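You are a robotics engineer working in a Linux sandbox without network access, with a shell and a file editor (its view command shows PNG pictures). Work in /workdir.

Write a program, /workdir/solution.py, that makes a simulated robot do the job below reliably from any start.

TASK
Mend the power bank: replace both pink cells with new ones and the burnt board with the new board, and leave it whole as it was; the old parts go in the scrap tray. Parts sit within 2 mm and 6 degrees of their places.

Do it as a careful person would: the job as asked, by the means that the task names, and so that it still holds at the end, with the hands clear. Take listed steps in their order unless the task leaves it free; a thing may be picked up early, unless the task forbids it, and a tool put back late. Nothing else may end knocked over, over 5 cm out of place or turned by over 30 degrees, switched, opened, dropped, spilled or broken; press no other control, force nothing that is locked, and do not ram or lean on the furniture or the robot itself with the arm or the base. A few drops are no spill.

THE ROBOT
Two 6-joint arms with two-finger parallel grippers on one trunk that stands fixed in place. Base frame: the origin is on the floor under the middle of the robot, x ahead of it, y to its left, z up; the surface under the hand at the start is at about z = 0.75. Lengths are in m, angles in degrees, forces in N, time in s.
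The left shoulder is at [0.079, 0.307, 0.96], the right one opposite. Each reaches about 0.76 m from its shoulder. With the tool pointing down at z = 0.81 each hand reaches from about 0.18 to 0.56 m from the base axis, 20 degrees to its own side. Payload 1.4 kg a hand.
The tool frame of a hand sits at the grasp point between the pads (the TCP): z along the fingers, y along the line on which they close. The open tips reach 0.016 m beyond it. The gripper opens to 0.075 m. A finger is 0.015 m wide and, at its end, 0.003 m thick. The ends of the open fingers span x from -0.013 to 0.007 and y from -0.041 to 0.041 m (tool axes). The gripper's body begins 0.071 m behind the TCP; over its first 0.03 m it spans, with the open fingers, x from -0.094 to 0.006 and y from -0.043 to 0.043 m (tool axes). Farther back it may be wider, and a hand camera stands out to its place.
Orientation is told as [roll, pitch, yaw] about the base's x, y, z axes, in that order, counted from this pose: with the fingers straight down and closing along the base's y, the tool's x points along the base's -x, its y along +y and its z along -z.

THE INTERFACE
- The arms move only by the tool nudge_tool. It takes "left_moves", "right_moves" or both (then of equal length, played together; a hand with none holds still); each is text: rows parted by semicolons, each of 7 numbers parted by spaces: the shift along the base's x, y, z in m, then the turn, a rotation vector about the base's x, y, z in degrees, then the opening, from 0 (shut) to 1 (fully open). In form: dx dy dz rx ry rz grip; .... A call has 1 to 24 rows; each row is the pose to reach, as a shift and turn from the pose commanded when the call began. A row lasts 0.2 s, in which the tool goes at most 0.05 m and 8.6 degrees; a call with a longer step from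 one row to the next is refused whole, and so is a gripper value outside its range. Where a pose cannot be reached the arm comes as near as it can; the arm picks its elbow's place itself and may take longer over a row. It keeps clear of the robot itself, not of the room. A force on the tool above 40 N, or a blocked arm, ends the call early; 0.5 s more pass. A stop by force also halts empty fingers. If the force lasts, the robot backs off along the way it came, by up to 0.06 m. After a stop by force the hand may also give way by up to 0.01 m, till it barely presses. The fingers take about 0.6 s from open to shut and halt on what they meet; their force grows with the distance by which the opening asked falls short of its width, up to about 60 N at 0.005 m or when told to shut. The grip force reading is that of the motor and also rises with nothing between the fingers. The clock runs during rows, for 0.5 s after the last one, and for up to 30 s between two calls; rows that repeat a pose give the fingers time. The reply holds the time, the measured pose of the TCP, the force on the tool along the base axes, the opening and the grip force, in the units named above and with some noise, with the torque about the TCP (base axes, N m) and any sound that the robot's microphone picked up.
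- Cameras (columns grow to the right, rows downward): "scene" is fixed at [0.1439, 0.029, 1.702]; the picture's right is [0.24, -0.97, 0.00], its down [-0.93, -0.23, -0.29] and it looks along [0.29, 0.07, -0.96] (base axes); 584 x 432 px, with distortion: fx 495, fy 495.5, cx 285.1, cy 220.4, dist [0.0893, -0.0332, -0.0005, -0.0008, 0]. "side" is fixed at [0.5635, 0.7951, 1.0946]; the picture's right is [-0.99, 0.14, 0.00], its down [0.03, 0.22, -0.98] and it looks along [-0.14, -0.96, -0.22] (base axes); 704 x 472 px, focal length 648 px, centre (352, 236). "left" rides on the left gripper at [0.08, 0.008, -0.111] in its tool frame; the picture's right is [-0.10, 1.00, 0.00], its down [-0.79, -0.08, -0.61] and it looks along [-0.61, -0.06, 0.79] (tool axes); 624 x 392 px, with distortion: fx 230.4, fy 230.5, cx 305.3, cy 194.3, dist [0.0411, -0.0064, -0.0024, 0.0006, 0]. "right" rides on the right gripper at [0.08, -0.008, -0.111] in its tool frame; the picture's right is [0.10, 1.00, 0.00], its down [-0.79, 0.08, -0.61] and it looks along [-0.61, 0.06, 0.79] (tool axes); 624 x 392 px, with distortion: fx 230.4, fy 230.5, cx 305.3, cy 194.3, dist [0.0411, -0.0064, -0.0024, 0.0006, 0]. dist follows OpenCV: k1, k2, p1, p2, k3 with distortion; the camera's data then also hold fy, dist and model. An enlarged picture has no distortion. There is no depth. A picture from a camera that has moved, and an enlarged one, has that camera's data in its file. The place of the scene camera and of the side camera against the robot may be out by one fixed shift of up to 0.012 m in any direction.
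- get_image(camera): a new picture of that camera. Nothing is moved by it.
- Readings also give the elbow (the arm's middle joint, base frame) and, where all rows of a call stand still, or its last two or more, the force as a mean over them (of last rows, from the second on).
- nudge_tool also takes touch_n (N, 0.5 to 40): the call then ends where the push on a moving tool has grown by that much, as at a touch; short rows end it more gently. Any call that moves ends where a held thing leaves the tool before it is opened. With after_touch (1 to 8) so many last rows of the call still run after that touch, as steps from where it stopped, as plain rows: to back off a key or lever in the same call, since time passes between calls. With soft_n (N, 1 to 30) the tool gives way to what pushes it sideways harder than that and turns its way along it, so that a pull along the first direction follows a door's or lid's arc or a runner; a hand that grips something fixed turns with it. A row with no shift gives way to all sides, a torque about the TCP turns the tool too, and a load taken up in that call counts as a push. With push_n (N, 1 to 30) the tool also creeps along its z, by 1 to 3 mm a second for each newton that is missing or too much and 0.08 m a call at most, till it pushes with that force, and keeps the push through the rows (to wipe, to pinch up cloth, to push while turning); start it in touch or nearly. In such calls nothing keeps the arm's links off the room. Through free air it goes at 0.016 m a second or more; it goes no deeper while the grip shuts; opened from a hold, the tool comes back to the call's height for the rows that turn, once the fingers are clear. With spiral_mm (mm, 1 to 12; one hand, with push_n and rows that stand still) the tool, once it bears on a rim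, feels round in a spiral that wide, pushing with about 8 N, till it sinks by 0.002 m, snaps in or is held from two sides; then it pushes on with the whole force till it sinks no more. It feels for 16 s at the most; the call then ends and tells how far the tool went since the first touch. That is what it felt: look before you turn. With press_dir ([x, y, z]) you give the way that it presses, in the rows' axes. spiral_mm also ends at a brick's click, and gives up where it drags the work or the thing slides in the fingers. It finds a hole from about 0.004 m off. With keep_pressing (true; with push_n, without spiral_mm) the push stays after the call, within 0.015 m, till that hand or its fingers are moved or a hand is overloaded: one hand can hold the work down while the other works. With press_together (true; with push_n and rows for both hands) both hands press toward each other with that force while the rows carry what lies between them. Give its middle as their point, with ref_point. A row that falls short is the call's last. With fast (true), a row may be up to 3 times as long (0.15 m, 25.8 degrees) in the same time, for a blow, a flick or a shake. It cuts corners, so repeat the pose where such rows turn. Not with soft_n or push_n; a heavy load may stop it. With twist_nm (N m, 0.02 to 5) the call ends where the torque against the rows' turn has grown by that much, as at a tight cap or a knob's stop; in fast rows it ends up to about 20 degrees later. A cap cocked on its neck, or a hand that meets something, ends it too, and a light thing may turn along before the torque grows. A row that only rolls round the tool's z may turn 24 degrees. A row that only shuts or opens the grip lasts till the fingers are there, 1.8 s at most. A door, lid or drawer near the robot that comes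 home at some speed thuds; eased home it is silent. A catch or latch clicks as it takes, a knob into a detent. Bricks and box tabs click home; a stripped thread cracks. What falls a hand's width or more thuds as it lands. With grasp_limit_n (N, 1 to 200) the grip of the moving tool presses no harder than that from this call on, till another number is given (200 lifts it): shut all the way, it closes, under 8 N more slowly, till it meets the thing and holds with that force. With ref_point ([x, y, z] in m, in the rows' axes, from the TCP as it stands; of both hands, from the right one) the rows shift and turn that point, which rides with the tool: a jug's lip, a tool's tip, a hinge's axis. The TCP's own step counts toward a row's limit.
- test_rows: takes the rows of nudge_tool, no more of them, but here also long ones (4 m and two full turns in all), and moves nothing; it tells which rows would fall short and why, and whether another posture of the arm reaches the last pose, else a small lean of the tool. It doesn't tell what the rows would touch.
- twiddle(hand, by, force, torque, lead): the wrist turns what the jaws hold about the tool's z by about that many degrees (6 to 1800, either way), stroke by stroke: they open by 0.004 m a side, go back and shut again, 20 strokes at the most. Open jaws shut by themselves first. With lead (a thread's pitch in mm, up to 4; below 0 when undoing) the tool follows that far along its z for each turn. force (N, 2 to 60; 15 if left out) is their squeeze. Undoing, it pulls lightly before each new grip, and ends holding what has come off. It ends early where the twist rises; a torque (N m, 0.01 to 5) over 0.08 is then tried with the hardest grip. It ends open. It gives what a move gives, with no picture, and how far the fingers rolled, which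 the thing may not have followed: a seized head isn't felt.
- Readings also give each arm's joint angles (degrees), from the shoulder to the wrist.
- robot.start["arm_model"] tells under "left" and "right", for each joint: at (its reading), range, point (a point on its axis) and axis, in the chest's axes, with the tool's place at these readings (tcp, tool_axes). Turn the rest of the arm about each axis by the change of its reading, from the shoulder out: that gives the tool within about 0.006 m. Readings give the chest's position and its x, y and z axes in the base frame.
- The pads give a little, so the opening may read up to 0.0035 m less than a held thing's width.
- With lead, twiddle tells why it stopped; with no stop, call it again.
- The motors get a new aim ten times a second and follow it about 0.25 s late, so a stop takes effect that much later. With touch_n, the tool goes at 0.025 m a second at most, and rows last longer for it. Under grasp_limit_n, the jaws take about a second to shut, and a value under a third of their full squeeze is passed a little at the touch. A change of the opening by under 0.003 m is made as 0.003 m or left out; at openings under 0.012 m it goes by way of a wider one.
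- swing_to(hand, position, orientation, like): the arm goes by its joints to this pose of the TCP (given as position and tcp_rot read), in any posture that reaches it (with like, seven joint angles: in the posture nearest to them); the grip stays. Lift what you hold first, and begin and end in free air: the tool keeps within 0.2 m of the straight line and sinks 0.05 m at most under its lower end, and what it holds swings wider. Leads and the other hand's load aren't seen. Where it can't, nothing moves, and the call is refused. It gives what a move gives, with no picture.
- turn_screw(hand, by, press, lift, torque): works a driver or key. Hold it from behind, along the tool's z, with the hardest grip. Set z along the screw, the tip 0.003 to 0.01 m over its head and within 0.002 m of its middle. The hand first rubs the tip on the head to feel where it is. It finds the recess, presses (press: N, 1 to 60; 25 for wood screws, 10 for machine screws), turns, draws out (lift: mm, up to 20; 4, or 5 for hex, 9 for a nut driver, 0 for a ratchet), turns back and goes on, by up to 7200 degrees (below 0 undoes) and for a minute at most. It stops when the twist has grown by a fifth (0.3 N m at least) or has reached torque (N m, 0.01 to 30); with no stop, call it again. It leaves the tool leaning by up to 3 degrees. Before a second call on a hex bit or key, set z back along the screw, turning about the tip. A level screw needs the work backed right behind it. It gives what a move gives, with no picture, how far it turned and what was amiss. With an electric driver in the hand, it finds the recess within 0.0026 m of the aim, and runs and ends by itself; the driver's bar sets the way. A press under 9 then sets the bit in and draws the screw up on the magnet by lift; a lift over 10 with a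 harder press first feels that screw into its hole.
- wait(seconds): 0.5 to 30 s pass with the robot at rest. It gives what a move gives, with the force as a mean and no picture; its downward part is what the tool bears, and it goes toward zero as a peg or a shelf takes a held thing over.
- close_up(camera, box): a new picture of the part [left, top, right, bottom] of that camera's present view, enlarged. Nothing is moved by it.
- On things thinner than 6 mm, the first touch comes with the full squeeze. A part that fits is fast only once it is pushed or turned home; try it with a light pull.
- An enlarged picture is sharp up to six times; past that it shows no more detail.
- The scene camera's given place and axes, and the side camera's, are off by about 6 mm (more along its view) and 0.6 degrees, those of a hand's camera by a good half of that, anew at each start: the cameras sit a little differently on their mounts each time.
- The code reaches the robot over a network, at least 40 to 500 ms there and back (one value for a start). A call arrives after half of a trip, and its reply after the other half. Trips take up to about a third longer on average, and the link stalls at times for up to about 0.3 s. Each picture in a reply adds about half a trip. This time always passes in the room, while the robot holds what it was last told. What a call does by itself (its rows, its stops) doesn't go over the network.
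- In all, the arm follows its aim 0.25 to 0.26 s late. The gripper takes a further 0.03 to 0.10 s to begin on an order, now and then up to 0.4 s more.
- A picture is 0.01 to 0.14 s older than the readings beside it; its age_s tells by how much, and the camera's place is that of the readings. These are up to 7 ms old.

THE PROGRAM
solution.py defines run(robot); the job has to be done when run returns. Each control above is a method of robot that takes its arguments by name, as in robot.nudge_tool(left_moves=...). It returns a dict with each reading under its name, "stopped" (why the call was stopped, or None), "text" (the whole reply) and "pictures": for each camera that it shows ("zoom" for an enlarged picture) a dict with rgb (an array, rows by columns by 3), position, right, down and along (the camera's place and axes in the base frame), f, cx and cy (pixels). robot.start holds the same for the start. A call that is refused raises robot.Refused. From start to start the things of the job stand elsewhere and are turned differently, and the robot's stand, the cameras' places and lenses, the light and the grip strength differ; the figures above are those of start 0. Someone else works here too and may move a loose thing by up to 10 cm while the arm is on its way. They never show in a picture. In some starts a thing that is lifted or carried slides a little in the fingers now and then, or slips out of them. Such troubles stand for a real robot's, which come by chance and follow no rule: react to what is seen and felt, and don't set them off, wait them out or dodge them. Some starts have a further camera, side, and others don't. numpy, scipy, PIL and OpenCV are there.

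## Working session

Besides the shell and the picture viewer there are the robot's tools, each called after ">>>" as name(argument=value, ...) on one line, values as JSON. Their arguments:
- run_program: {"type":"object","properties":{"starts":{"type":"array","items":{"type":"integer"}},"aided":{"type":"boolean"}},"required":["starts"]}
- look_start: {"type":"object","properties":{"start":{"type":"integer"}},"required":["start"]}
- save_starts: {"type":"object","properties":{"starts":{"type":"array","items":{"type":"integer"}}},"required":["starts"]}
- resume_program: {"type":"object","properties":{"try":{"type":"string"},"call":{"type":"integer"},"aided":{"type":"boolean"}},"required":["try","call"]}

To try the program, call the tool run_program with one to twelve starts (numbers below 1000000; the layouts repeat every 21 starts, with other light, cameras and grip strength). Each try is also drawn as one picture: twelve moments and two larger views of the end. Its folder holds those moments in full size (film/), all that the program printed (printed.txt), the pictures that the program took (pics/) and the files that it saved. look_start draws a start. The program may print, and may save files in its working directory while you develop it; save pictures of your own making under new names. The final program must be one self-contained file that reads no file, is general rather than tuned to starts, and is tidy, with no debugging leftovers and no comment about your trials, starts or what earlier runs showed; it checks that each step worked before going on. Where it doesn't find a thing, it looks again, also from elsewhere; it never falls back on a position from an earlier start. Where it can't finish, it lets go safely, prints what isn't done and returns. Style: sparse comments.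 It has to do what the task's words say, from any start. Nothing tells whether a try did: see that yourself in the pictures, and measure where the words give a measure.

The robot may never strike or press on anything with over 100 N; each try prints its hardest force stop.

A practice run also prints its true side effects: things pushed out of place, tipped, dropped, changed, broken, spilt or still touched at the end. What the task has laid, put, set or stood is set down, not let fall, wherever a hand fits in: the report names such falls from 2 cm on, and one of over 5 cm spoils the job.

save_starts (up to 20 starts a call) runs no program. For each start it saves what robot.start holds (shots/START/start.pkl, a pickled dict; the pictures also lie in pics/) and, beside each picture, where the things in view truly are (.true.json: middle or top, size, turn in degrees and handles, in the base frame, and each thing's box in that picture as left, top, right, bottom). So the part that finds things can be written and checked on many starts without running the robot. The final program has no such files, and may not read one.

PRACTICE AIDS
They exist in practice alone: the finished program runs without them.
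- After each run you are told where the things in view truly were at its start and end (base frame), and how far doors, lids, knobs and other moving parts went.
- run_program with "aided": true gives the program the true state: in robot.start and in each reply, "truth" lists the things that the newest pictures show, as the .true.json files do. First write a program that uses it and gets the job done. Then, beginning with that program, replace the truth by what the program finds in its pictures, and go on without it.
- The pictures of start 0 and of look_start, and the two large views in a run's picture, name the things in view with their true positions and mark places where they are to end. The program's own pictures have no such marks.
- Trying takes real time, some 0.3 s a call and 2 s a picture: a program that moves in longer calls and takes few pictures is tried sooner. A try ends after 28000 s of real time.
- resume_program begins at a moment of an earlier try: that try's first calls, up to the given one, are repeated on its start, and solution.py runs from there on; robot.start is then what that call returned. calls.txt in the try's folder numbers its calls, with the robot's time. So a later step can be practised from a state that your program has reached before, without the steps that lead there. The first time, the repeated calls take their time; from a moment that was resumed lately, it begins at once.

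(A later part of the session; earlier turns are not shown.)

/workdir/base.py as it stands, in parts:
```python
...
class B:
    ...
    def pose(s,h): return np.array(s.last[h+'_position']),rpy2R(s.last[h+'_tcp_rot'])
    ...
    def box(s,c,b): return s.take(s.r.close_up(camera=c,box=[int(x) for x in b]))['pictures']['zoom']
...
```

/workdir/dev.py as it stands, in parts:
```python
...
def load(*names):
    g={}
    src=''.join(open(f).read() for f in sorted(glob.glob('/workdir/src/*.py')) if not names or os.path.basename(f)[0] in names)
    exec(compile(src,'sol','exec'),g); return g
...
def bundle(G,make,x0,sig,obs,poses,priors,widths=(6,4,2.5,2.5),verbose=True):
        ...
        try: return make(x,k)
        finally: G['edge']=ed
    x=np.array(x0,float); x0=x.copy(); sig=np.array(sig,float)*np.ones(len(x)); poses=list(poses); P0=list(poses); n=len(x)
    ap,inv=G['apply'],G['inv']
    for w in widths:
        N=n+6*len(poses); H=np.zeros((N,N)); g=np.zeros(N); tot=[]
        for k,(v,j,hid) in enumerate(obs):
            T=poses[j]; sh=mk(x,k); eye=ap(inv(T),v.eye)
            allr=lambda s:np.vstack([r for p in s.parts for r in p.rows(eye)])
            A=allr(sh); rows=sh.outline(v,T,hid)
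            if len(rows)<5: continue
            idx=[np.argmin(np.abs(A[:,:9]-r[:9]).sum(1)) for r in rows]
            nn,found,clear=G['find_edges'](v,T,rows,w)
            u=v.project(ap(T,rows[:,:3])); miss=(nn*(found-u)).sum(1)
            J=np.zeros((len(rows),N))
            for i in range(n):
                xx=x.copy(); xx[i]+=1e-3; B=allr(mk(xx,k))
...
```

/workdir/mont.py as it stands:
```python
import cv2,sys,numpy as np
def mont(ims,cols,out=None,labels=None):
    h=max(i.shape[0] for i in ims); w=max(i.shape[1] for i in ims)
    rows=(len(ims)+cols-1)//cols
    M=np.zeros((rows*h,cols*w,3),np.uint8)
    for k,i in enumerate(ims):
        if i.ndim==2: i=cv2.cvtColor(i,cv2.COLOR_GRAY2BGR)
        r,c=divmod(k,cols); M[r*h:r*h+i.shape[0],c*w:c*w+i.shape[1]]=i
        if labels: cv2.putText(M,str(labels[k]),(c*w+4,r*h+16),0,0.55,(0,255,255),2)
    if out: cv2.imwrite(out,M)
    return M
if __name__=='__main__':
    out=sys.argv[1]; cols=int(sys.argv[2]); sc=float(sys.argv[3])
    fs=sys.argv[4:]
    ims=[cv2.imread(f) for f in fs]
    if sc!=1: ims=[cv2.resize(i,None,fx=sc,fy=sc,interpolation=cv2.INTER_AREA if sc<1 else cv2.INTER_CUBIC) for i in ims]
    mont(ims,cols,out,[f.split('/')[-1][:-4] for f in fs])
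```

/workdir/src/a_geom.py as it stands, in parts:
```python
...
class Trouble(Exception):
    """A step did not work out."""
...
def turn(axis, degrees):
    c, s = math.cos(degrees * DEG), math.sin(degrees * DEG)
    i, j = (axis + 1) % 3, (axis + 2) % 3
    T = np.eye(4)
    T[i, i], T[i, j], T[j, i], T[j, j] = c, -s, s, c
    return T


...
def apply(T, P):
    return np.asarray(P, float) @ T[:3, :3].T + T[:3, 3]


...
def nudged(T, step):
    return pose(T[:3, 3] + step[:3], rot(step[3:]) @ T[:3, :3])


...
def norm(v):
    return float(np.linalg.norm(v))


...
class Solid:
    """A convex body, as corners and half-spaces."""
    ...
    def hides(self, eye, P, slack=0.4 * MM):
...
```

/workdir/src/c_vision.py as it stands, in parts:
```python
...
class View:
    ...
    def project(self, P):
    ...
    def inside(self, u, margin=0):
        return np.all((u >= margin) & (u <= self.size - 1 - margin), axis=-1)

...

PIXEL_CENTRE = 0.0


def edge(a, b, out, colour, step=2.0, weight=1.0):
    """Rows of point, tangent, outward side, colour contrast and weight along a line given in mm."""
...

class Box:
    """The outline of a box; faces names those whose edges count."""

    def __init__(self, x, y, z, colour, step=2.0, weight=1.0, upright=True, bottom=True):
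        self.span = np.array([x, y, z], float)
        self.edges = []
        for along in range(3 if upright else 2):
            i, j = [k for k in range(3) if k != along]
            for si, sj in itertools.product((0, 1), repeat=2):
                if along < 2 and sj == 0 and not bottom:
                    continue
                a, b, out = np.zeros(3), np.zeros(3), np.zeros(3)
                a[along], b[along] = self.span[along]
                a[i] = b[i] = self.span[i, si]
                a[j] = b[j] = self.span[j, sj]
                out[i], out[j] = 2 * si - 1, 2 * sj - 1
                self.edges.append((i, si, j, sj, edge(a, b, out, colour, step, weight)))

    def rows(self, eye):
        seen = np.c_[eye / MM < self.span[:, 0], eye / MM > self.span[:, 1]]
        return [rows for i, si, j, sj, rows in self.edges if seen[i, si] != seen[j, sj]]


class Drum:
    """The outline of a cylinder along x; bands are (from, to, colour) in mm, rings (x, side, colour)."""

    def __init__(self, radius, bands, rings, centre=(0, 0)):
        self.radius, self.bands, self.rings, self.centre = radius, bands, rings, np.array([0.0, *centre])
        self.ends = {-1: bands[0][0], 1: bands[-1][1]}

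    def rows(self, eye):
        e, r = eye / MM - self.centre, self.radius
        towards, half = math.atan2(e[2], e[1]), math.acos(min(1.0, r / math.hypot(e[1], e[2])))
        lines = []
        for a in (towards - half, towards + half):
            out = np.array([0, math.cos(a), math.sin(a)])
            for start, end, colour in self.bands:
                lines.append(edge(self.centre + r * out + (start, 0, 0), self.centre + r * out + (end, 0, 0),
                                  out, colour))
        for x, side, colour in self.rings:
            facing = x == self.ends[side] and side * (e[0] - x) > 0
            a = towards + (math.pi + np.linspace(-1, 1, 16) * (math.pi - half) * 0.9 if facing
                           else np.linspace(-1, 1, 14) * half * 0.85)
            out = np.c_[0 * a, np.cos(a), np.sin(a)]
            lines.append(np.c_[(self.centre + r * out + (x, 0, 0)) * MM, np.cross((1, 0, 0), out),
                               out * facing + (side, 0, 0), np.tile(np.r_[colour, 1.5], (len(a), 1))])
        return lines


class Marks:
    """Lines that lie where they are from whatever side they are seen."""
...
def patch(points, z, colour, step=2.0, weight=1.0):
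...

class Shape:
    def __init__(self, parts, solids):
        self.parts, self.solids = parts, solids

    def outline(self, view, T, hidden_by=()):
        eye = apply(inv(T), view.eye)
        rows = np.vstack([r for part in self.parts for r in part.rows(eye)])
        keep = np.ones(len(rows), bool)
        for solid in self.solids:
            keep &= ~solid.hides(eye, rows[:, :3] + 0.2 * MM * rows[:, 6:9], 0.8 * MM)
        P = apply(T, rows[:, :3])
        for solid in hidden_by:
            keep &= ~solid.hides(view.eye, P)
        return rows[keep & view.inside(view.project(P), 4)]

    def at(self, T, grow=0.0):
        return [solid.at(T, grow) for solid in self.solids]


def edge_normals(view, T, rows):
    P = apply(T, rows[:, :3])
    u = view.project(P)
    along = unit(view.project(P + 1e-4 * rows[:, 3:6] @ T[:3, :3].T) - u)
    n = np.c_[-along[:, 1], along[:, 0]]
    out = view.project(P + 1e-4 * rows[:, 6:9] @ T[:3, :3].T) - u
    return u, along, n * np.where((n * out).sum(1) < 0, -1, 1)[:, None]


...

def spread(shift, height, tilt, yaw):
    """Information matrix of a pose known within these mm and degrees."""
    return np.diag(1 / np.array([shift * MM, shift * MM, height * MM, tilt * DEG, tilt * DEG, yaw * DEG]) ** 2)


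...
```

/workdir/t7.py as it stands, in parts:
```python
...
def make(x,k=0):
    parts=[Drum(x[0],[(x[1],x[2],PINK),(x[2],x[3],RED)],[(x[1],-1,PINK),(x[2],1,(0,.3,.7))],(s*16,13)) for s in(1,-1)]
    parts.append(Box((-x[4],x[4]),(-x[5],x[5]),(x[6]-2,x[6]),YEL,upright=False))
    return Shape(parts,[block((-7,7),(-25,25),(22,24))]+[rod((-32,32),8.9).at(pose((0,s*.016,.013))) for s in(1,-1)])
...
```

View /workdir/v/a.png

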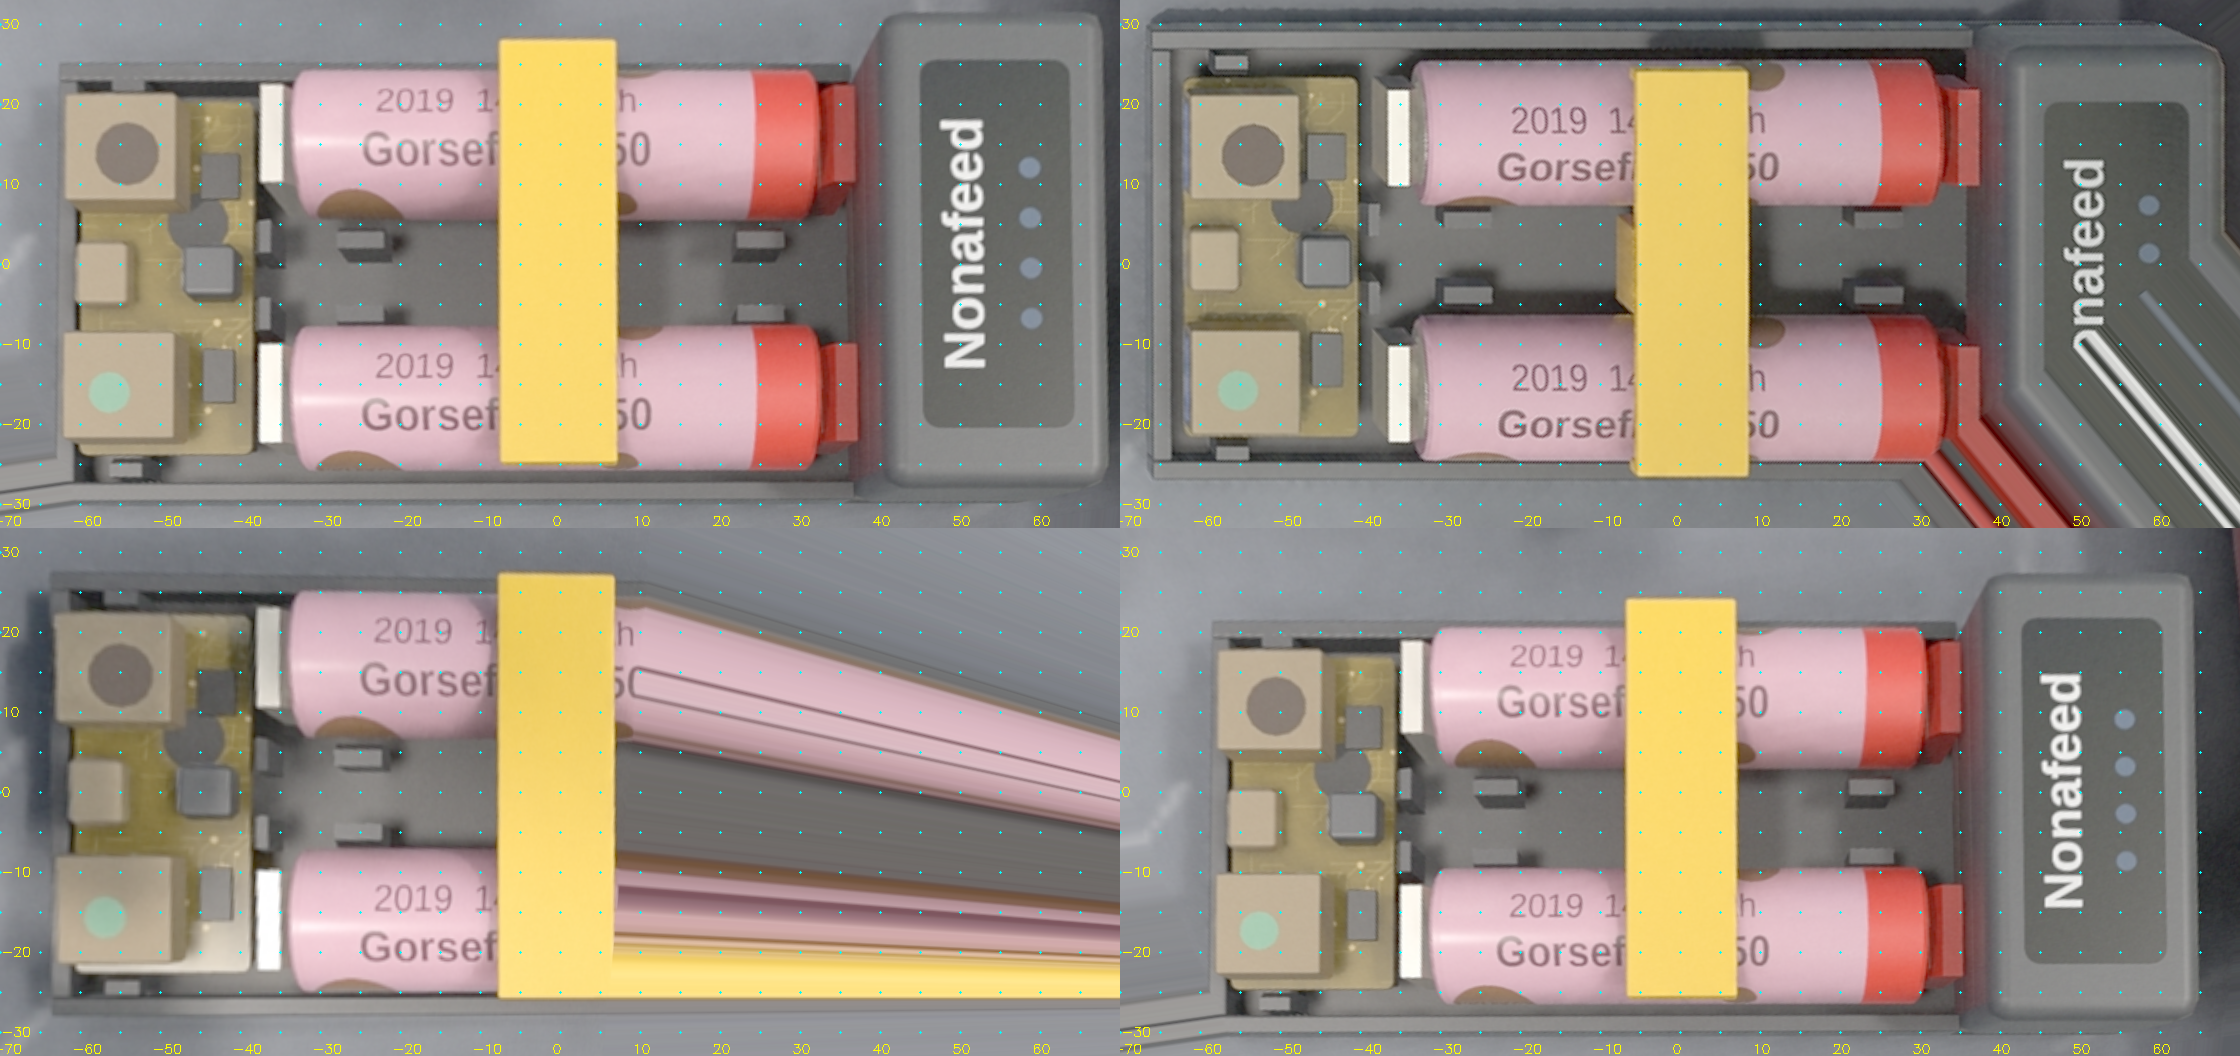

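View /workdir/v/b.png

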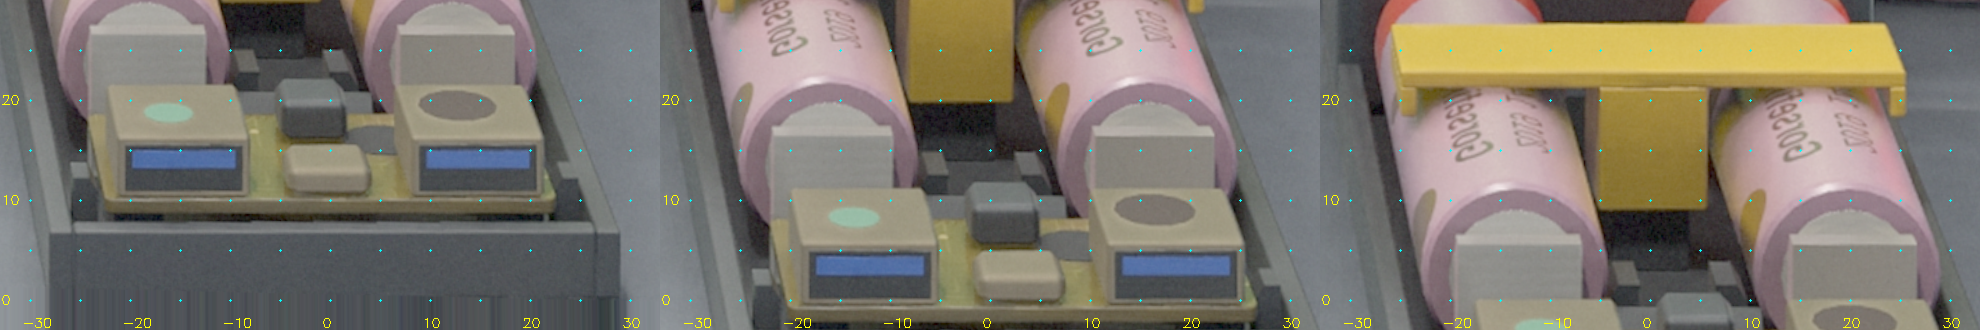

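```bash
cd /workdir && cat > src/b_arm.py <<'EOF'


# ---------------------------------------------------------------- the arms

DOWN = np.diag([-1.0, 1.0, -1.0, 1.0])
WRIST = np.array([-0.044, 0.0, -0.1663])
UPPER, FORE, NECK, BEND = 0.264, 0.2522, 0.074, 13.77
LIMITS = np.array([[-148, 173], [-88, 118], [2, 175], [-88, 88], [2, 178], [-118, 118]], float)
STIFFNESS = np.array([80, 80, 80, 10, 10, 10.0]) * DEG
FRICTION = np.array([0.14, 0.30, 0.15, 0.13, 0.22, 0.2])
OPEN, TIP = 75.0, 16.0


def root(hand):
    return np.array([0.06, 0.3 * SIDE[hand], 0.96])


def ik(hand, T):
    """Joint angles for a tool pose, and how much reach is to spare."""
    side = SIDE[hand]
    x, y, z = T[:3, 3] + T[:3, :3] @ WRIST - root(hand)
    heading = math.atan2(y, x) / DEG
    M = (turn(2, -heading) @ T @ DOWN)
    pitch, lean, roll = math.atan2(M[0, 2], M[2, 2]), -math.asin(np.clip(M[1, 2], -1, 1)), math.atan2(M[1, 0], M[1, 1])
    r, z = math.hypot(x, y) - 0.02 + NECK * math.sin(pitch), z + NECK * math.cos(pitch)
    d = math.hypot(r, z)
    e = math.acos(max(-1.0, min(1.0, (d * d - UPPER ** 2 - FORE ** 2) / (2 * UPPER * FORE))))
    shoulder = 90 - (math.atan2(z, r) + math.atan2(FORE * math.sin(e), UPPER + FORE * math.cos(e))) / DEG
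    elbow = BEND + e / DEG
    return np.array([-side * heading, shoulder, elbow, 180 + pitch / DEG - shoulder - elbow,
                     90 + side * lean / DEG, side * roll / DEG]), UPPER + FORE - d


def links(hand, q):
    """Tool pose, the joints' places and the joints' axes."""
    side = SIDE[hand]
    A = turn(2, -side * q[0])
    pitch = q[1] + q[2] + q[3]
    places = [root(hand)]
    for length, rise in ((0.02, 0), (UPPER, 90 - q[1]), (FORE, 90 + BEND - q[1] - q[2]), (NECK, 90 - pitch)):
        places.append(places[-1] + length * (A[:3, 0] * math.cos(rise * DEG) + UP * math.sin(rise * DEG)))
    B = A @ turn(1, pitch - 180)
    T = B @ turn(0, side * (q[4] - 90)) @ turn(2, side * q[5]) @ DOWN
    T[:3, 3] = places[-1] - T[:3, :3] @ WRIST
    axes = [-side * UP, A[:3, 1], A[:3, 1], A[:3, 1], side * B[:3, 0], -side * T[:3, 2]]
    return T, np.array(places + places[-1:]), np.array(axes)


def fk(hand, q):
    return links(hand, q)[0]


def jacobian(hand, q):
    T, places, axes = links(hand, q)
    return np.vstack([np.cross(axes, T[:3, 3] - places).T, axes.T])


def reachable(hand, T, margin=5.0):
    q, spare = ik(hand, T)
    return spare > 0.0015 * margin and bool(np.all((q > LIMITS[:, 0] + margin) & (q < LIMITS[:, 1] - margin)))


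def between(A, B, t):
    return nudged(A, t * gap(B, A))


class Estimate:
    """One Kalman filter for the arms' errors, the cameras' mounts and the places of things."""

    def __init__(self):
        self.P = np.zeros((0, 0))
        self.value, self.slot = {}, {}

    def set(self, key, value, sigma):
        if key not in self.slot:
            self.slot[key] = slice(len(self.P), len(self.P) + 6)
            self.P = np.pad(self.P, (0, 6))
        self.value[key] = value
        self.fade(key, np.zeros(6), sigma)

    def fade(self, key, keep, sigma):
        s = self.slot[key]
        self.P[s] *= keep[:, None]
        self.P[:, s] *= keep
        self.P[s, s] += np.diag(np.square(sigma))

    def matrix(self, parts):
        H = np.zeros((6, len(self.P)))
        for key, block in parts.items():
            H[:, self.slot[key]] = block
        return H

    def doubt(self, parts):
        H = self.matrix(parts)
        return H @ self.P @ H.T

    def update(self, parts, miss, noise):
        H = self.matrix(parts)
        K = self.P @ H.T @ np.linalg.inv(H @ self.P @ H.T + noise)
        step = K @ miss
        keep = np.eye(len(self.P)) - K @ H
        self.P = keep @ self.P @ keep.T + K @ noise @ K.T
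        for key, s in self.slot.items():
            v = self.value[key]
            self.value[key] = nudged(v, step[s]) if v.ndim == 2 else v + step[s]


def sigmas(shift, height, tilt, yaw):
    return np.array([shift * MM, shift * MM, height * MM, tilt * DEG, tilt * DEG, yaw * DEG])


def lever(r):
    """Takes a small motion to the same motion about a point r further on."""
    A = np.eye(6)
    A[:3, 3:] = np.cross(r, np.eye(3))
    return A


class Link:
    """The robot and its latest readings."""

    def __init__(self, robot):
        self.robot = robot
        self.now = dict(robot.start)
        self.heard = ""

    def call(self, name, **arguments):
        reply = getattr(self.robot, name)(**arguments)
        self.now.update(reply)
        self.heard += " ".join(line for line in reply.get("text", "").lower().splitlines() if "sound" in line)
        return reply


class Arm:
    PLAY = np.array([0.14, 0.08, 0.08, 0.12, 0.12, 0.12])
    PLAY_SPAN = np.array([0.3, 4, 4, 4, 2, 2])

    def __init__(self, link, estimate, hand):
        self.link, self.estimate, self.hand = link, estimate, hand
        self.opening, self.aim, self.load = OPEN, self.joints, None
        estimate.set((hand, "zero"), np.zeros(6), [1.2, 1.2, 1.2, 2.5, 1.5, 2.0])
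        estimate.set((hand, "play"), np.zeros(6), self.PLAY)
        estimate.set((hand, "mount"), np.eye(4), sigmas(4, 4, 0.4, 0.4))

    @property
    def reading(self):
        now = self.link.now
        R = Rotation.from_euler("xyz", now[self.hand + "_tcp_rot"], degrees=True).as_matrix()
        return pose(now[self.hand + "_position"], R) @ DOWN

    @property
    def joints(self):
        return ik(self.hand, self.reading)[0]

    @property
    def error(self):
        return self.estimate.value[self.hand, "zero"] + self.estimate.value[self.hand, "play"]

    @property
    def q(self):
        return self.joints + self.error

    @property
    def T(self):
        return fk(self.hand, self.q)

    @property
    def width(self):
        return self.link.now[self.hand + "_gripper_width"] / MM

    @property
    def force(self):
        """The force that the soft joints put on what the tool touches."""
        J = jacobian(self.hand, self.joints)[:3]
        torque = (self.aim - self.joints) * STIFFNESS
        w = 1 / (FRICTION * STIFFNESS)
        return np.linalg.lstsq((J * w).T, torque * w, rcond=None)[0]

    def settle(self):
        """Make the commanded pose known again by aiming at the pose that is read."""
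        now = self.link.now
        aim = self.joints
        try:
            self.link.call("swing_to", hand=self.hand, position=list(now[self.hand + "_position"]),
                           orientation=list(now[self.hand + "_tcp_rot"]), like=list(now[self.hand + "_joint angles"]))
        except self.link.robot.Refused:
            pass
        self.aim = aim

    def play(self, aims):
        """Run through joint aims, one row each; False if the arm was stopped."""
        before = self.joints
        done = True
        for i in range(0, len(aims), 18):
            start = fk(self.hand, self.aim)
            rows = [np.r_[gap(fk(self.hand, q), start) / np.repeat([1, DEG], 3), self.opening / OPEN]
                    for q in aims[i:i + 18]]
            text = "; ".join(" ".join("%.6f" % v for v in row) for row in rows)
            reply = self.link.call("nudge_tool", **{self.hand + "_moves": text})
            self.aim = aims[i:i + 18][-1]
            if reply["stopped"] or "out of reach" in reply["text"]:
                self.settle()
                done = False
                break
        keep = np.exp(-np.abs(self.joints - before) / self.PLAY_SPAN)
        self.estimate.value[self.hand, "play"] *= keep
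        self.estimate.fade((self.hand, "play"), keep, self.PLAY * np.sqrt(1 - keep ** 2))
        return done

    def ramp(self, corners, step=0.03, least=3):
        """Move the aim through joint-space corners, easing in and out."""
        knots = [self.aim]
        for corner in corners:
            knots += list(np.linspace(knots[-1], corner, 9)[1:])
        poses = [fk(self.hand, q) for q in knots]
        moves = np.array([gap(b, a) for a, b in zip(poses, poses[1:])])
        rows = np.maximum(np.linalg.norm(moves[:, :3], axis=1) / step,
                          np.linalg.norm(moves[:, 3:], axis=1) / (min(6.5, step / 0.0035) * DEG))
        way = np.r_[0, np.cumsum(rows + 1e-9)]
        count = max(least, math.ceil(way[-1]) + 2)
        speed = np.minimum(np.minimum(np.arange(1, count + 1), np.arange(count, 0, -1)), 3)
        stops = np.cumsum(speed) / speed.sum() * way[-1]
        return self.play(list(np.array([np.interp(stops, way, column) for column in np.array(knots).T]).T))

    def lead(self, change):
        """How far the aim has to lie ahead for the joints to make this change against their friction."""
        lag, way = self.aim - self.joints, np.sign(change)
        ahead = way * np.clip(way * lag, 0.6 * FRICTION, FRICTION + 0.6)
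        return np.where(np.abs(change) > 0.05, ahead, np.clip(lag, -FRICTION - 0.3, FRICTION + 0.3))

    def move(self, T, step=0.012):
        """Take the tool along a straight line to T."""
        start = self.T
        if not reachable(self.hand, T, 0.5):
            raise Trouble("a pose is out of reach")
        count = 1 + int(norm(gap(T, start)[:3]) / 0.01)
        path = [ik(self.hand, between(start, T, (i + 1) / count))[0] - self.error for i in range(count)]
        lead = self.lead(path[-1] - self.joints)
        return self.ramp([q + lead for q in path], step)

    def reach(self, T, within=1.0, tries=4):
        """Move to T and correct till the readings say the tool is there."""
        for _ in range(tries):
            if not self.move(T):
                return False
            if norm(gap(T, self.T)[:3]) < within * MM:
                break
        return True

    def press(self, force, step=0.012):
        """Lean on what the tool touches with this force."""
        J = jacobian(self.hand, self.joints)[:3]
        return self.ramp([self.joints + J.T @ force / STIFFNESS], step)

    def relax(self):
        return self.ramp([self.joints], 0.02)

    def grip(self, opening):
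        self.opening = min(OPEN, max(0.0, opening))
        self.play([self.aim] * 3)
EOF
python3 - <<'EOF'
s=open('/workdir/src/c_vision.py').read()
a=s.index('class Box:'); b=s.index('class Drum:')
s=s[:a]+'''class Box:
    """The outline of a box. A shaded one also shows creases, and none of the edges of a face seen edge-on."""

    def __init__(self, x, y, z, colour, step=2.0, weight=1.0, shaded=False, skip=()):
        self.span = np.array([x, y, z], float)
        self.shaded = shaded
        self.edges = []
        for along in range(3):
            i, j = [k for k in range(3) if k != along]
            for si, sj in itertools.product((0, 1), repeat=2):
                names = "xXyYzZ"[2 * i + si], "xXyYzZ"[2 * j + sj]
                if any(all(letter in names for letter in word) for word in skip):
                    continue
                a, b, out = np.zeros(3), np.zeros(3), np.zeros(3)
                a[along], b[along] = self.span[along]
                a[i] = b[i] = self.span[i, si]
                a[j] = b[j] = self.span[j, sj]
                out[i], out[j] = 2 * si - 1, 2 * sj - 1
                self.edges.append((i, si, j, sj, edge(a, b, out, colour, step, weight),
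                                   edge(a, b, out, LIGHT, step, -0.5 * weight)))

    def rows(self, eye, focal):
        e = eye / MM
        clear = np.c_[self.span[:, 0] - e, e - self.span[:, 1]]
        size = self.span[:, 1] - self.span[:, 0]
        scale = focal / np.square(e - self.span.mean(1)).sum()
        lines = []
        for i, si, j, sj, outline, crease in self.edges:
            widths = clear[i, si] * size[j] * scale, clear[j, sj] * size[i] * scale
            if self.shaded and any(1 < w < 4 for w in widths):
                continue
            if (widths[0] > 0) != (widths[1] > 0):
                lines.append(outline)
            elif self.shaded and widths[0] > 0:
                lines.append(crease if min(widths) > 1 else outline[:0])
        return lines


'''+s[b:]
s=s.replace('def rows(self, eye):','def rows(self, eye, focal):')
s=s.replace('PIXEL_CENTRE = 0.0\n','PIXEL_CENTRE = 0.0\nLIGHT, DARK = (1 / 3,) * 3, (-1 / 3,) * 3\n')
a=s.index('class Shape:'); b=s.index('def edge_normals')
s=s[:a]+'''class Placed:
    """A shape as a part of a larger one."""

    def __init__(self, shape, T):
        self.shape, self.T = shape, T

    def rows(self, eye, focal):
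        rows = self.shape.rows(apply(inv(self.T), eye), focal).copy()
        rows[:, :9] = (rows[:, :9].reshape(-1, 3, 3) @ self.T[:3, :3].T).reshape(-1, 9)
        rows[:, :3] += self.T[:3, 3]
        return [rows]


class Shape:
    def __init__(self, parts, solids):
        self.parts, self.solids = parts, solids
        self.corners = np.vstack([solid.corners for solid in solids])

    def rows(self, eye, focal):
        return np.vstack([np.zeros((0, 13))] + [r for part in self.parts for r in part.rows(eye, focal)])

    def outline(self, view, T, hidden_by=()):
        eye = apply(inv(T), view.eye)
        rows = self.rows(eye, view.f[0])
        keep = np.ones(len(rows), bool)
        for solid in self.solids:
            keep &= ~solid.hides(eye, rows[:, :3] + 0.3 * MM * rows[:, 6:9], 0.8 * MM)
        P = apply(T, rows[:, :3])
        for solid in hidden_by:
            keep &= ~solid.hides(view.eye, P)
        return rows[keep & view.inside(view.project(P), 4)]

    def at(self, T, grow=0.0):
        return [solid.at(T, grow) for solid in self.solids]

    def joined(self, others):
        """This shape with others, given as (shape, pose), fixed to it."""
        return Shape(self.parts + [Placed(*other) for other in others],
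                     self.solids + [solid for shape, T in others for solid in shape.at(T)])


'''+s[b:]
s=s.replace('''def spread(shift, height, tilt, yaw):
    """Information matrix of a pose known within these mm and degrees."""
    return np.diag(1 / np.array([shift * MM, shift * MM, height * MM, tilt * DEG, tilt * DEG, yaw * DEG]) ** 2)
''','''def spread(shift, height, tilt, yaw):
    """Information matrix of a pose known within these mm and degrees."""
    return np.diag(sigmas(shift, height, tilt, yaw) ** -2)
''')
open('/workdir/src/c_vision.py','w').write(s)
s=open('/workdir/dev.py').read()
s=s.replace("allr=lambda s:np.vstack([r for p in s.parts for r in p.rows(eye)])","allr=lambda s:s.rows(eye,v.f[0])")
open('/workdir/dev.py','w').write(s)
EOF
cat > src/d_shapes.py <<'EOF'


# ---------------------------------------------------------------- what the things look like (mm)

TABLE = 0.75
PINK, RED, GREEN = (0.8, -0.3, 0.0), (1.0, -0.5, -0.5), (-0.6, 1.0, -0.4)
YELLOW, BLUE, BROWN = (0.3, 0.7, -1.0), (-1.0, 0.0, 1.0), (0.9, 0.3, -0.8)


def both(make):
    return [make(1), make(-1)]


def span(a, b, side):
    return tuple(sorted((a * side, b * side)))


def finger_shape(width):
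    front = np.array([(4.1, 2.67, 16), (4.57, 7.57, -12.1), (4.96, 18.95, -40)])
    back = np.array([(-6.1, 0, 16), (-19.1, 0, 1.6), (-31.2, 0, -18)])
    lines, solids = [], []
    for s in (1, -1):
        def put(P):
            return (np.asarray(P, float) + (0, width / 2, 0)) * (1, s, 1)
        for i in (0, 1):
            lines.append(edge(*put(front[i:i + 2]), (0, s, 0), DARK, 1.5))
            if width > 40:
                lines.append(edge(*put(back[i:i + 2]), (0, -s, 0), DARK, 1.5, 0.5))
        lines.append(edge(*put([(4.1, 0, 16), (4.1, 1.6, 16)]), (0.7, 0, 0.7), DARK, 0.4, 2))
        for ends in (((16, -6, 2.7), (-12, -34, 7.6)), ((-12, -34, 7.6), (-62, -96, 27))):
            solids.append(Solid(put([(x, y, z) for z, rear, thick in ends for x in (5, rear) for y in (0, thick)]) * MM))
    solids.append(block((-96, 12), (-50, 50), (-200, -68)))
    return Shape([Marks(*lines)], solids)


def cell_shape(colour, band):
    drum = Drum(9, [(-32.5, 24, colour), (24, 31.7, RED)], [(-32.5, -1, colour), (24, 1, band), (31.7, 1, RED)])
    return Shape([drum], [rod((-32.5, 31.7), 8.8)])


def board_shape(card, shell):
    parts = [Box((-11, 11), (-23, 23), (0, 1.6), card, 1.5)]
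    parts += both(lambda s: Box((-11.5, 2.5), span(8.5, 21.5, s), (1.6, 7.6), shell, 1.5, shaded=True))
    solids = [block((-11, 11), (-23, 23), (0, 1.6)), block((3, 9), (-3, 3), (1.6, 6)), block((-11.5, -5), (-4, 4), (1.6, 4.5))]
    return Shape(parts, solids + both(lambda s: block((-11.5, 2.5), span(8.5, 21.5, s), (1.6, 7.6))))


CASE = Shape(
    [Box((-66, 38), (-29, 29), (0, 9), DARK, 2.5, 0.4, shaded=True, skip=("X",)),
     patch([(43.5, -21.5), (60.5, -21.5), (60.5, 21.5), (43.5, 21.5)], 27, LIGHT, 2.0, -0.5)]
    + both(lambda s: patch([(-37, 10 * s), (-34, 10 * s), (-34, 22 * s), (-37, 22 * s)], 17, LIGHT, 1.0))
    + both(lambda s: Box((34, 37), span(10, 22, s), (4, 17), RED, 1.0, skip=("z",))),
    [block((-66, -64), (-29, 29), (0, 9)), block((38, 66), (-29, 29), (0, 26.5)), block((-66, 38), (-29, 29), (0, 2))]
    + both(lambda s: block((-66, 38), span(27, 29, s), (0, 9)))
    + both(lambda s: block((-37, -34), span(10, 22, s), (2, 16.8))))
LID = Shape([Box((-52, 52), (-29, 29), (0, 18), LIGHT, shaded=True, skip=("xz", "Xz"))],
            [block((-52, 52), (-29, 29), (0, 18))])
CLIP = Shape([Box((-7, 7), (-25.4, 25.4), (12, 14), YELLOW, 1.5),
              Box((-4.5, 4.5), (-5, 5), (0, 12), YELLOW, 1.5, skip=("Z",))],
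             [block((-7, 7), (-25.4, 25.4), (12, 14)), block((-4.5, 4.5), (-5, 5), (0, 12))]
             + both(lambda s: block((-7, 7), span(24, 25.4, s), (9.5, 12))))
OLD_CELL, NEW_CELL = cell_shape(PINK, (0, 0.3, 0.7)), cell_shape(GREEN, (-0.7, 0.7, 0))
OLD_BOARD, NEW_BOARD = board_shape(BROWN, LIGHT), board_shape(BLUE, LIGHT)
SEATS = {"lid": pose((-0.014, 0, 0.009)), "clip": pose((0, 0, 0.010)), "board": pose((-0.051, 0, 0.009)),
         "left cell": pose((0, 0.016, 0.013)), "right cell": pose((0, -0.016, 0.013))}
EOF
python3 - <<'EOF'
import sys; sys.path.insert(0,'/workdir')
from dev import *
import base
G=load('a','b','c','d'); globals().update(G)
rng=np.random.default_rng(0)
for h in HANDS:
    q=np.array([30,40,90,40,70,50.])+rng.normal(size=6)*10
    T=fk(h,q); p,R,J=base.fk(h,q); print(np.abs(T[:3,3]-p).max(),np.abs(T[:3,:3]-R).max(),np.abs(J-jacobian(h,q)).max(),np.abs(ik(h,T)[0]-q).max())
r=np.array([1,2,3.]); w=np.array([.1,.2,-.3]); print(lever(r)@np.r_[0,0,0,w],np.cross(w,r))
EOF
grep -rh -i "sound\|click\|heard" runs/*/calls.txt runs/*/printed.txt | head -5; head -20 runs/006_start9/calls.txt
```

```text
2.220446049250313e-16 2.220446049250313e-16 2.220446049250313e-16 2.1316282072803006e-14
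6.938893903907228e-17 2.220446049250313e-16 2.220446049250313e-16 3.907985046680551e-14
[ 1.2 -0.6  0.   0.1  0.2 -0.3] [ 1.2 -0.6  0. ]
1 3.4 s nudge_tool
2 5.7 s nudge_tool
3 6.7 s nudge_tool
4 7.5 s nudge_tool
5 8.3 s nudge_tool
6 9.4 s nudge_tool
7 10.2 s nudge_tool
8 11.4 s nudge_tool
9 13.0 s nudge_tool
10 14.6 s nudge_tool
11 16.2 s nudge_tool
12 17.9 s nudge_tool
13 18.7 s nudge_tool
14 19.5 s nudge_tool
15 20.9 s nudge_tool
16 21.0 s close_up
17 21.2 s get_image
18 22.6 s nudge_tool
19 24.0 s nudge_tool
20 25.4 s nudge_tool
```

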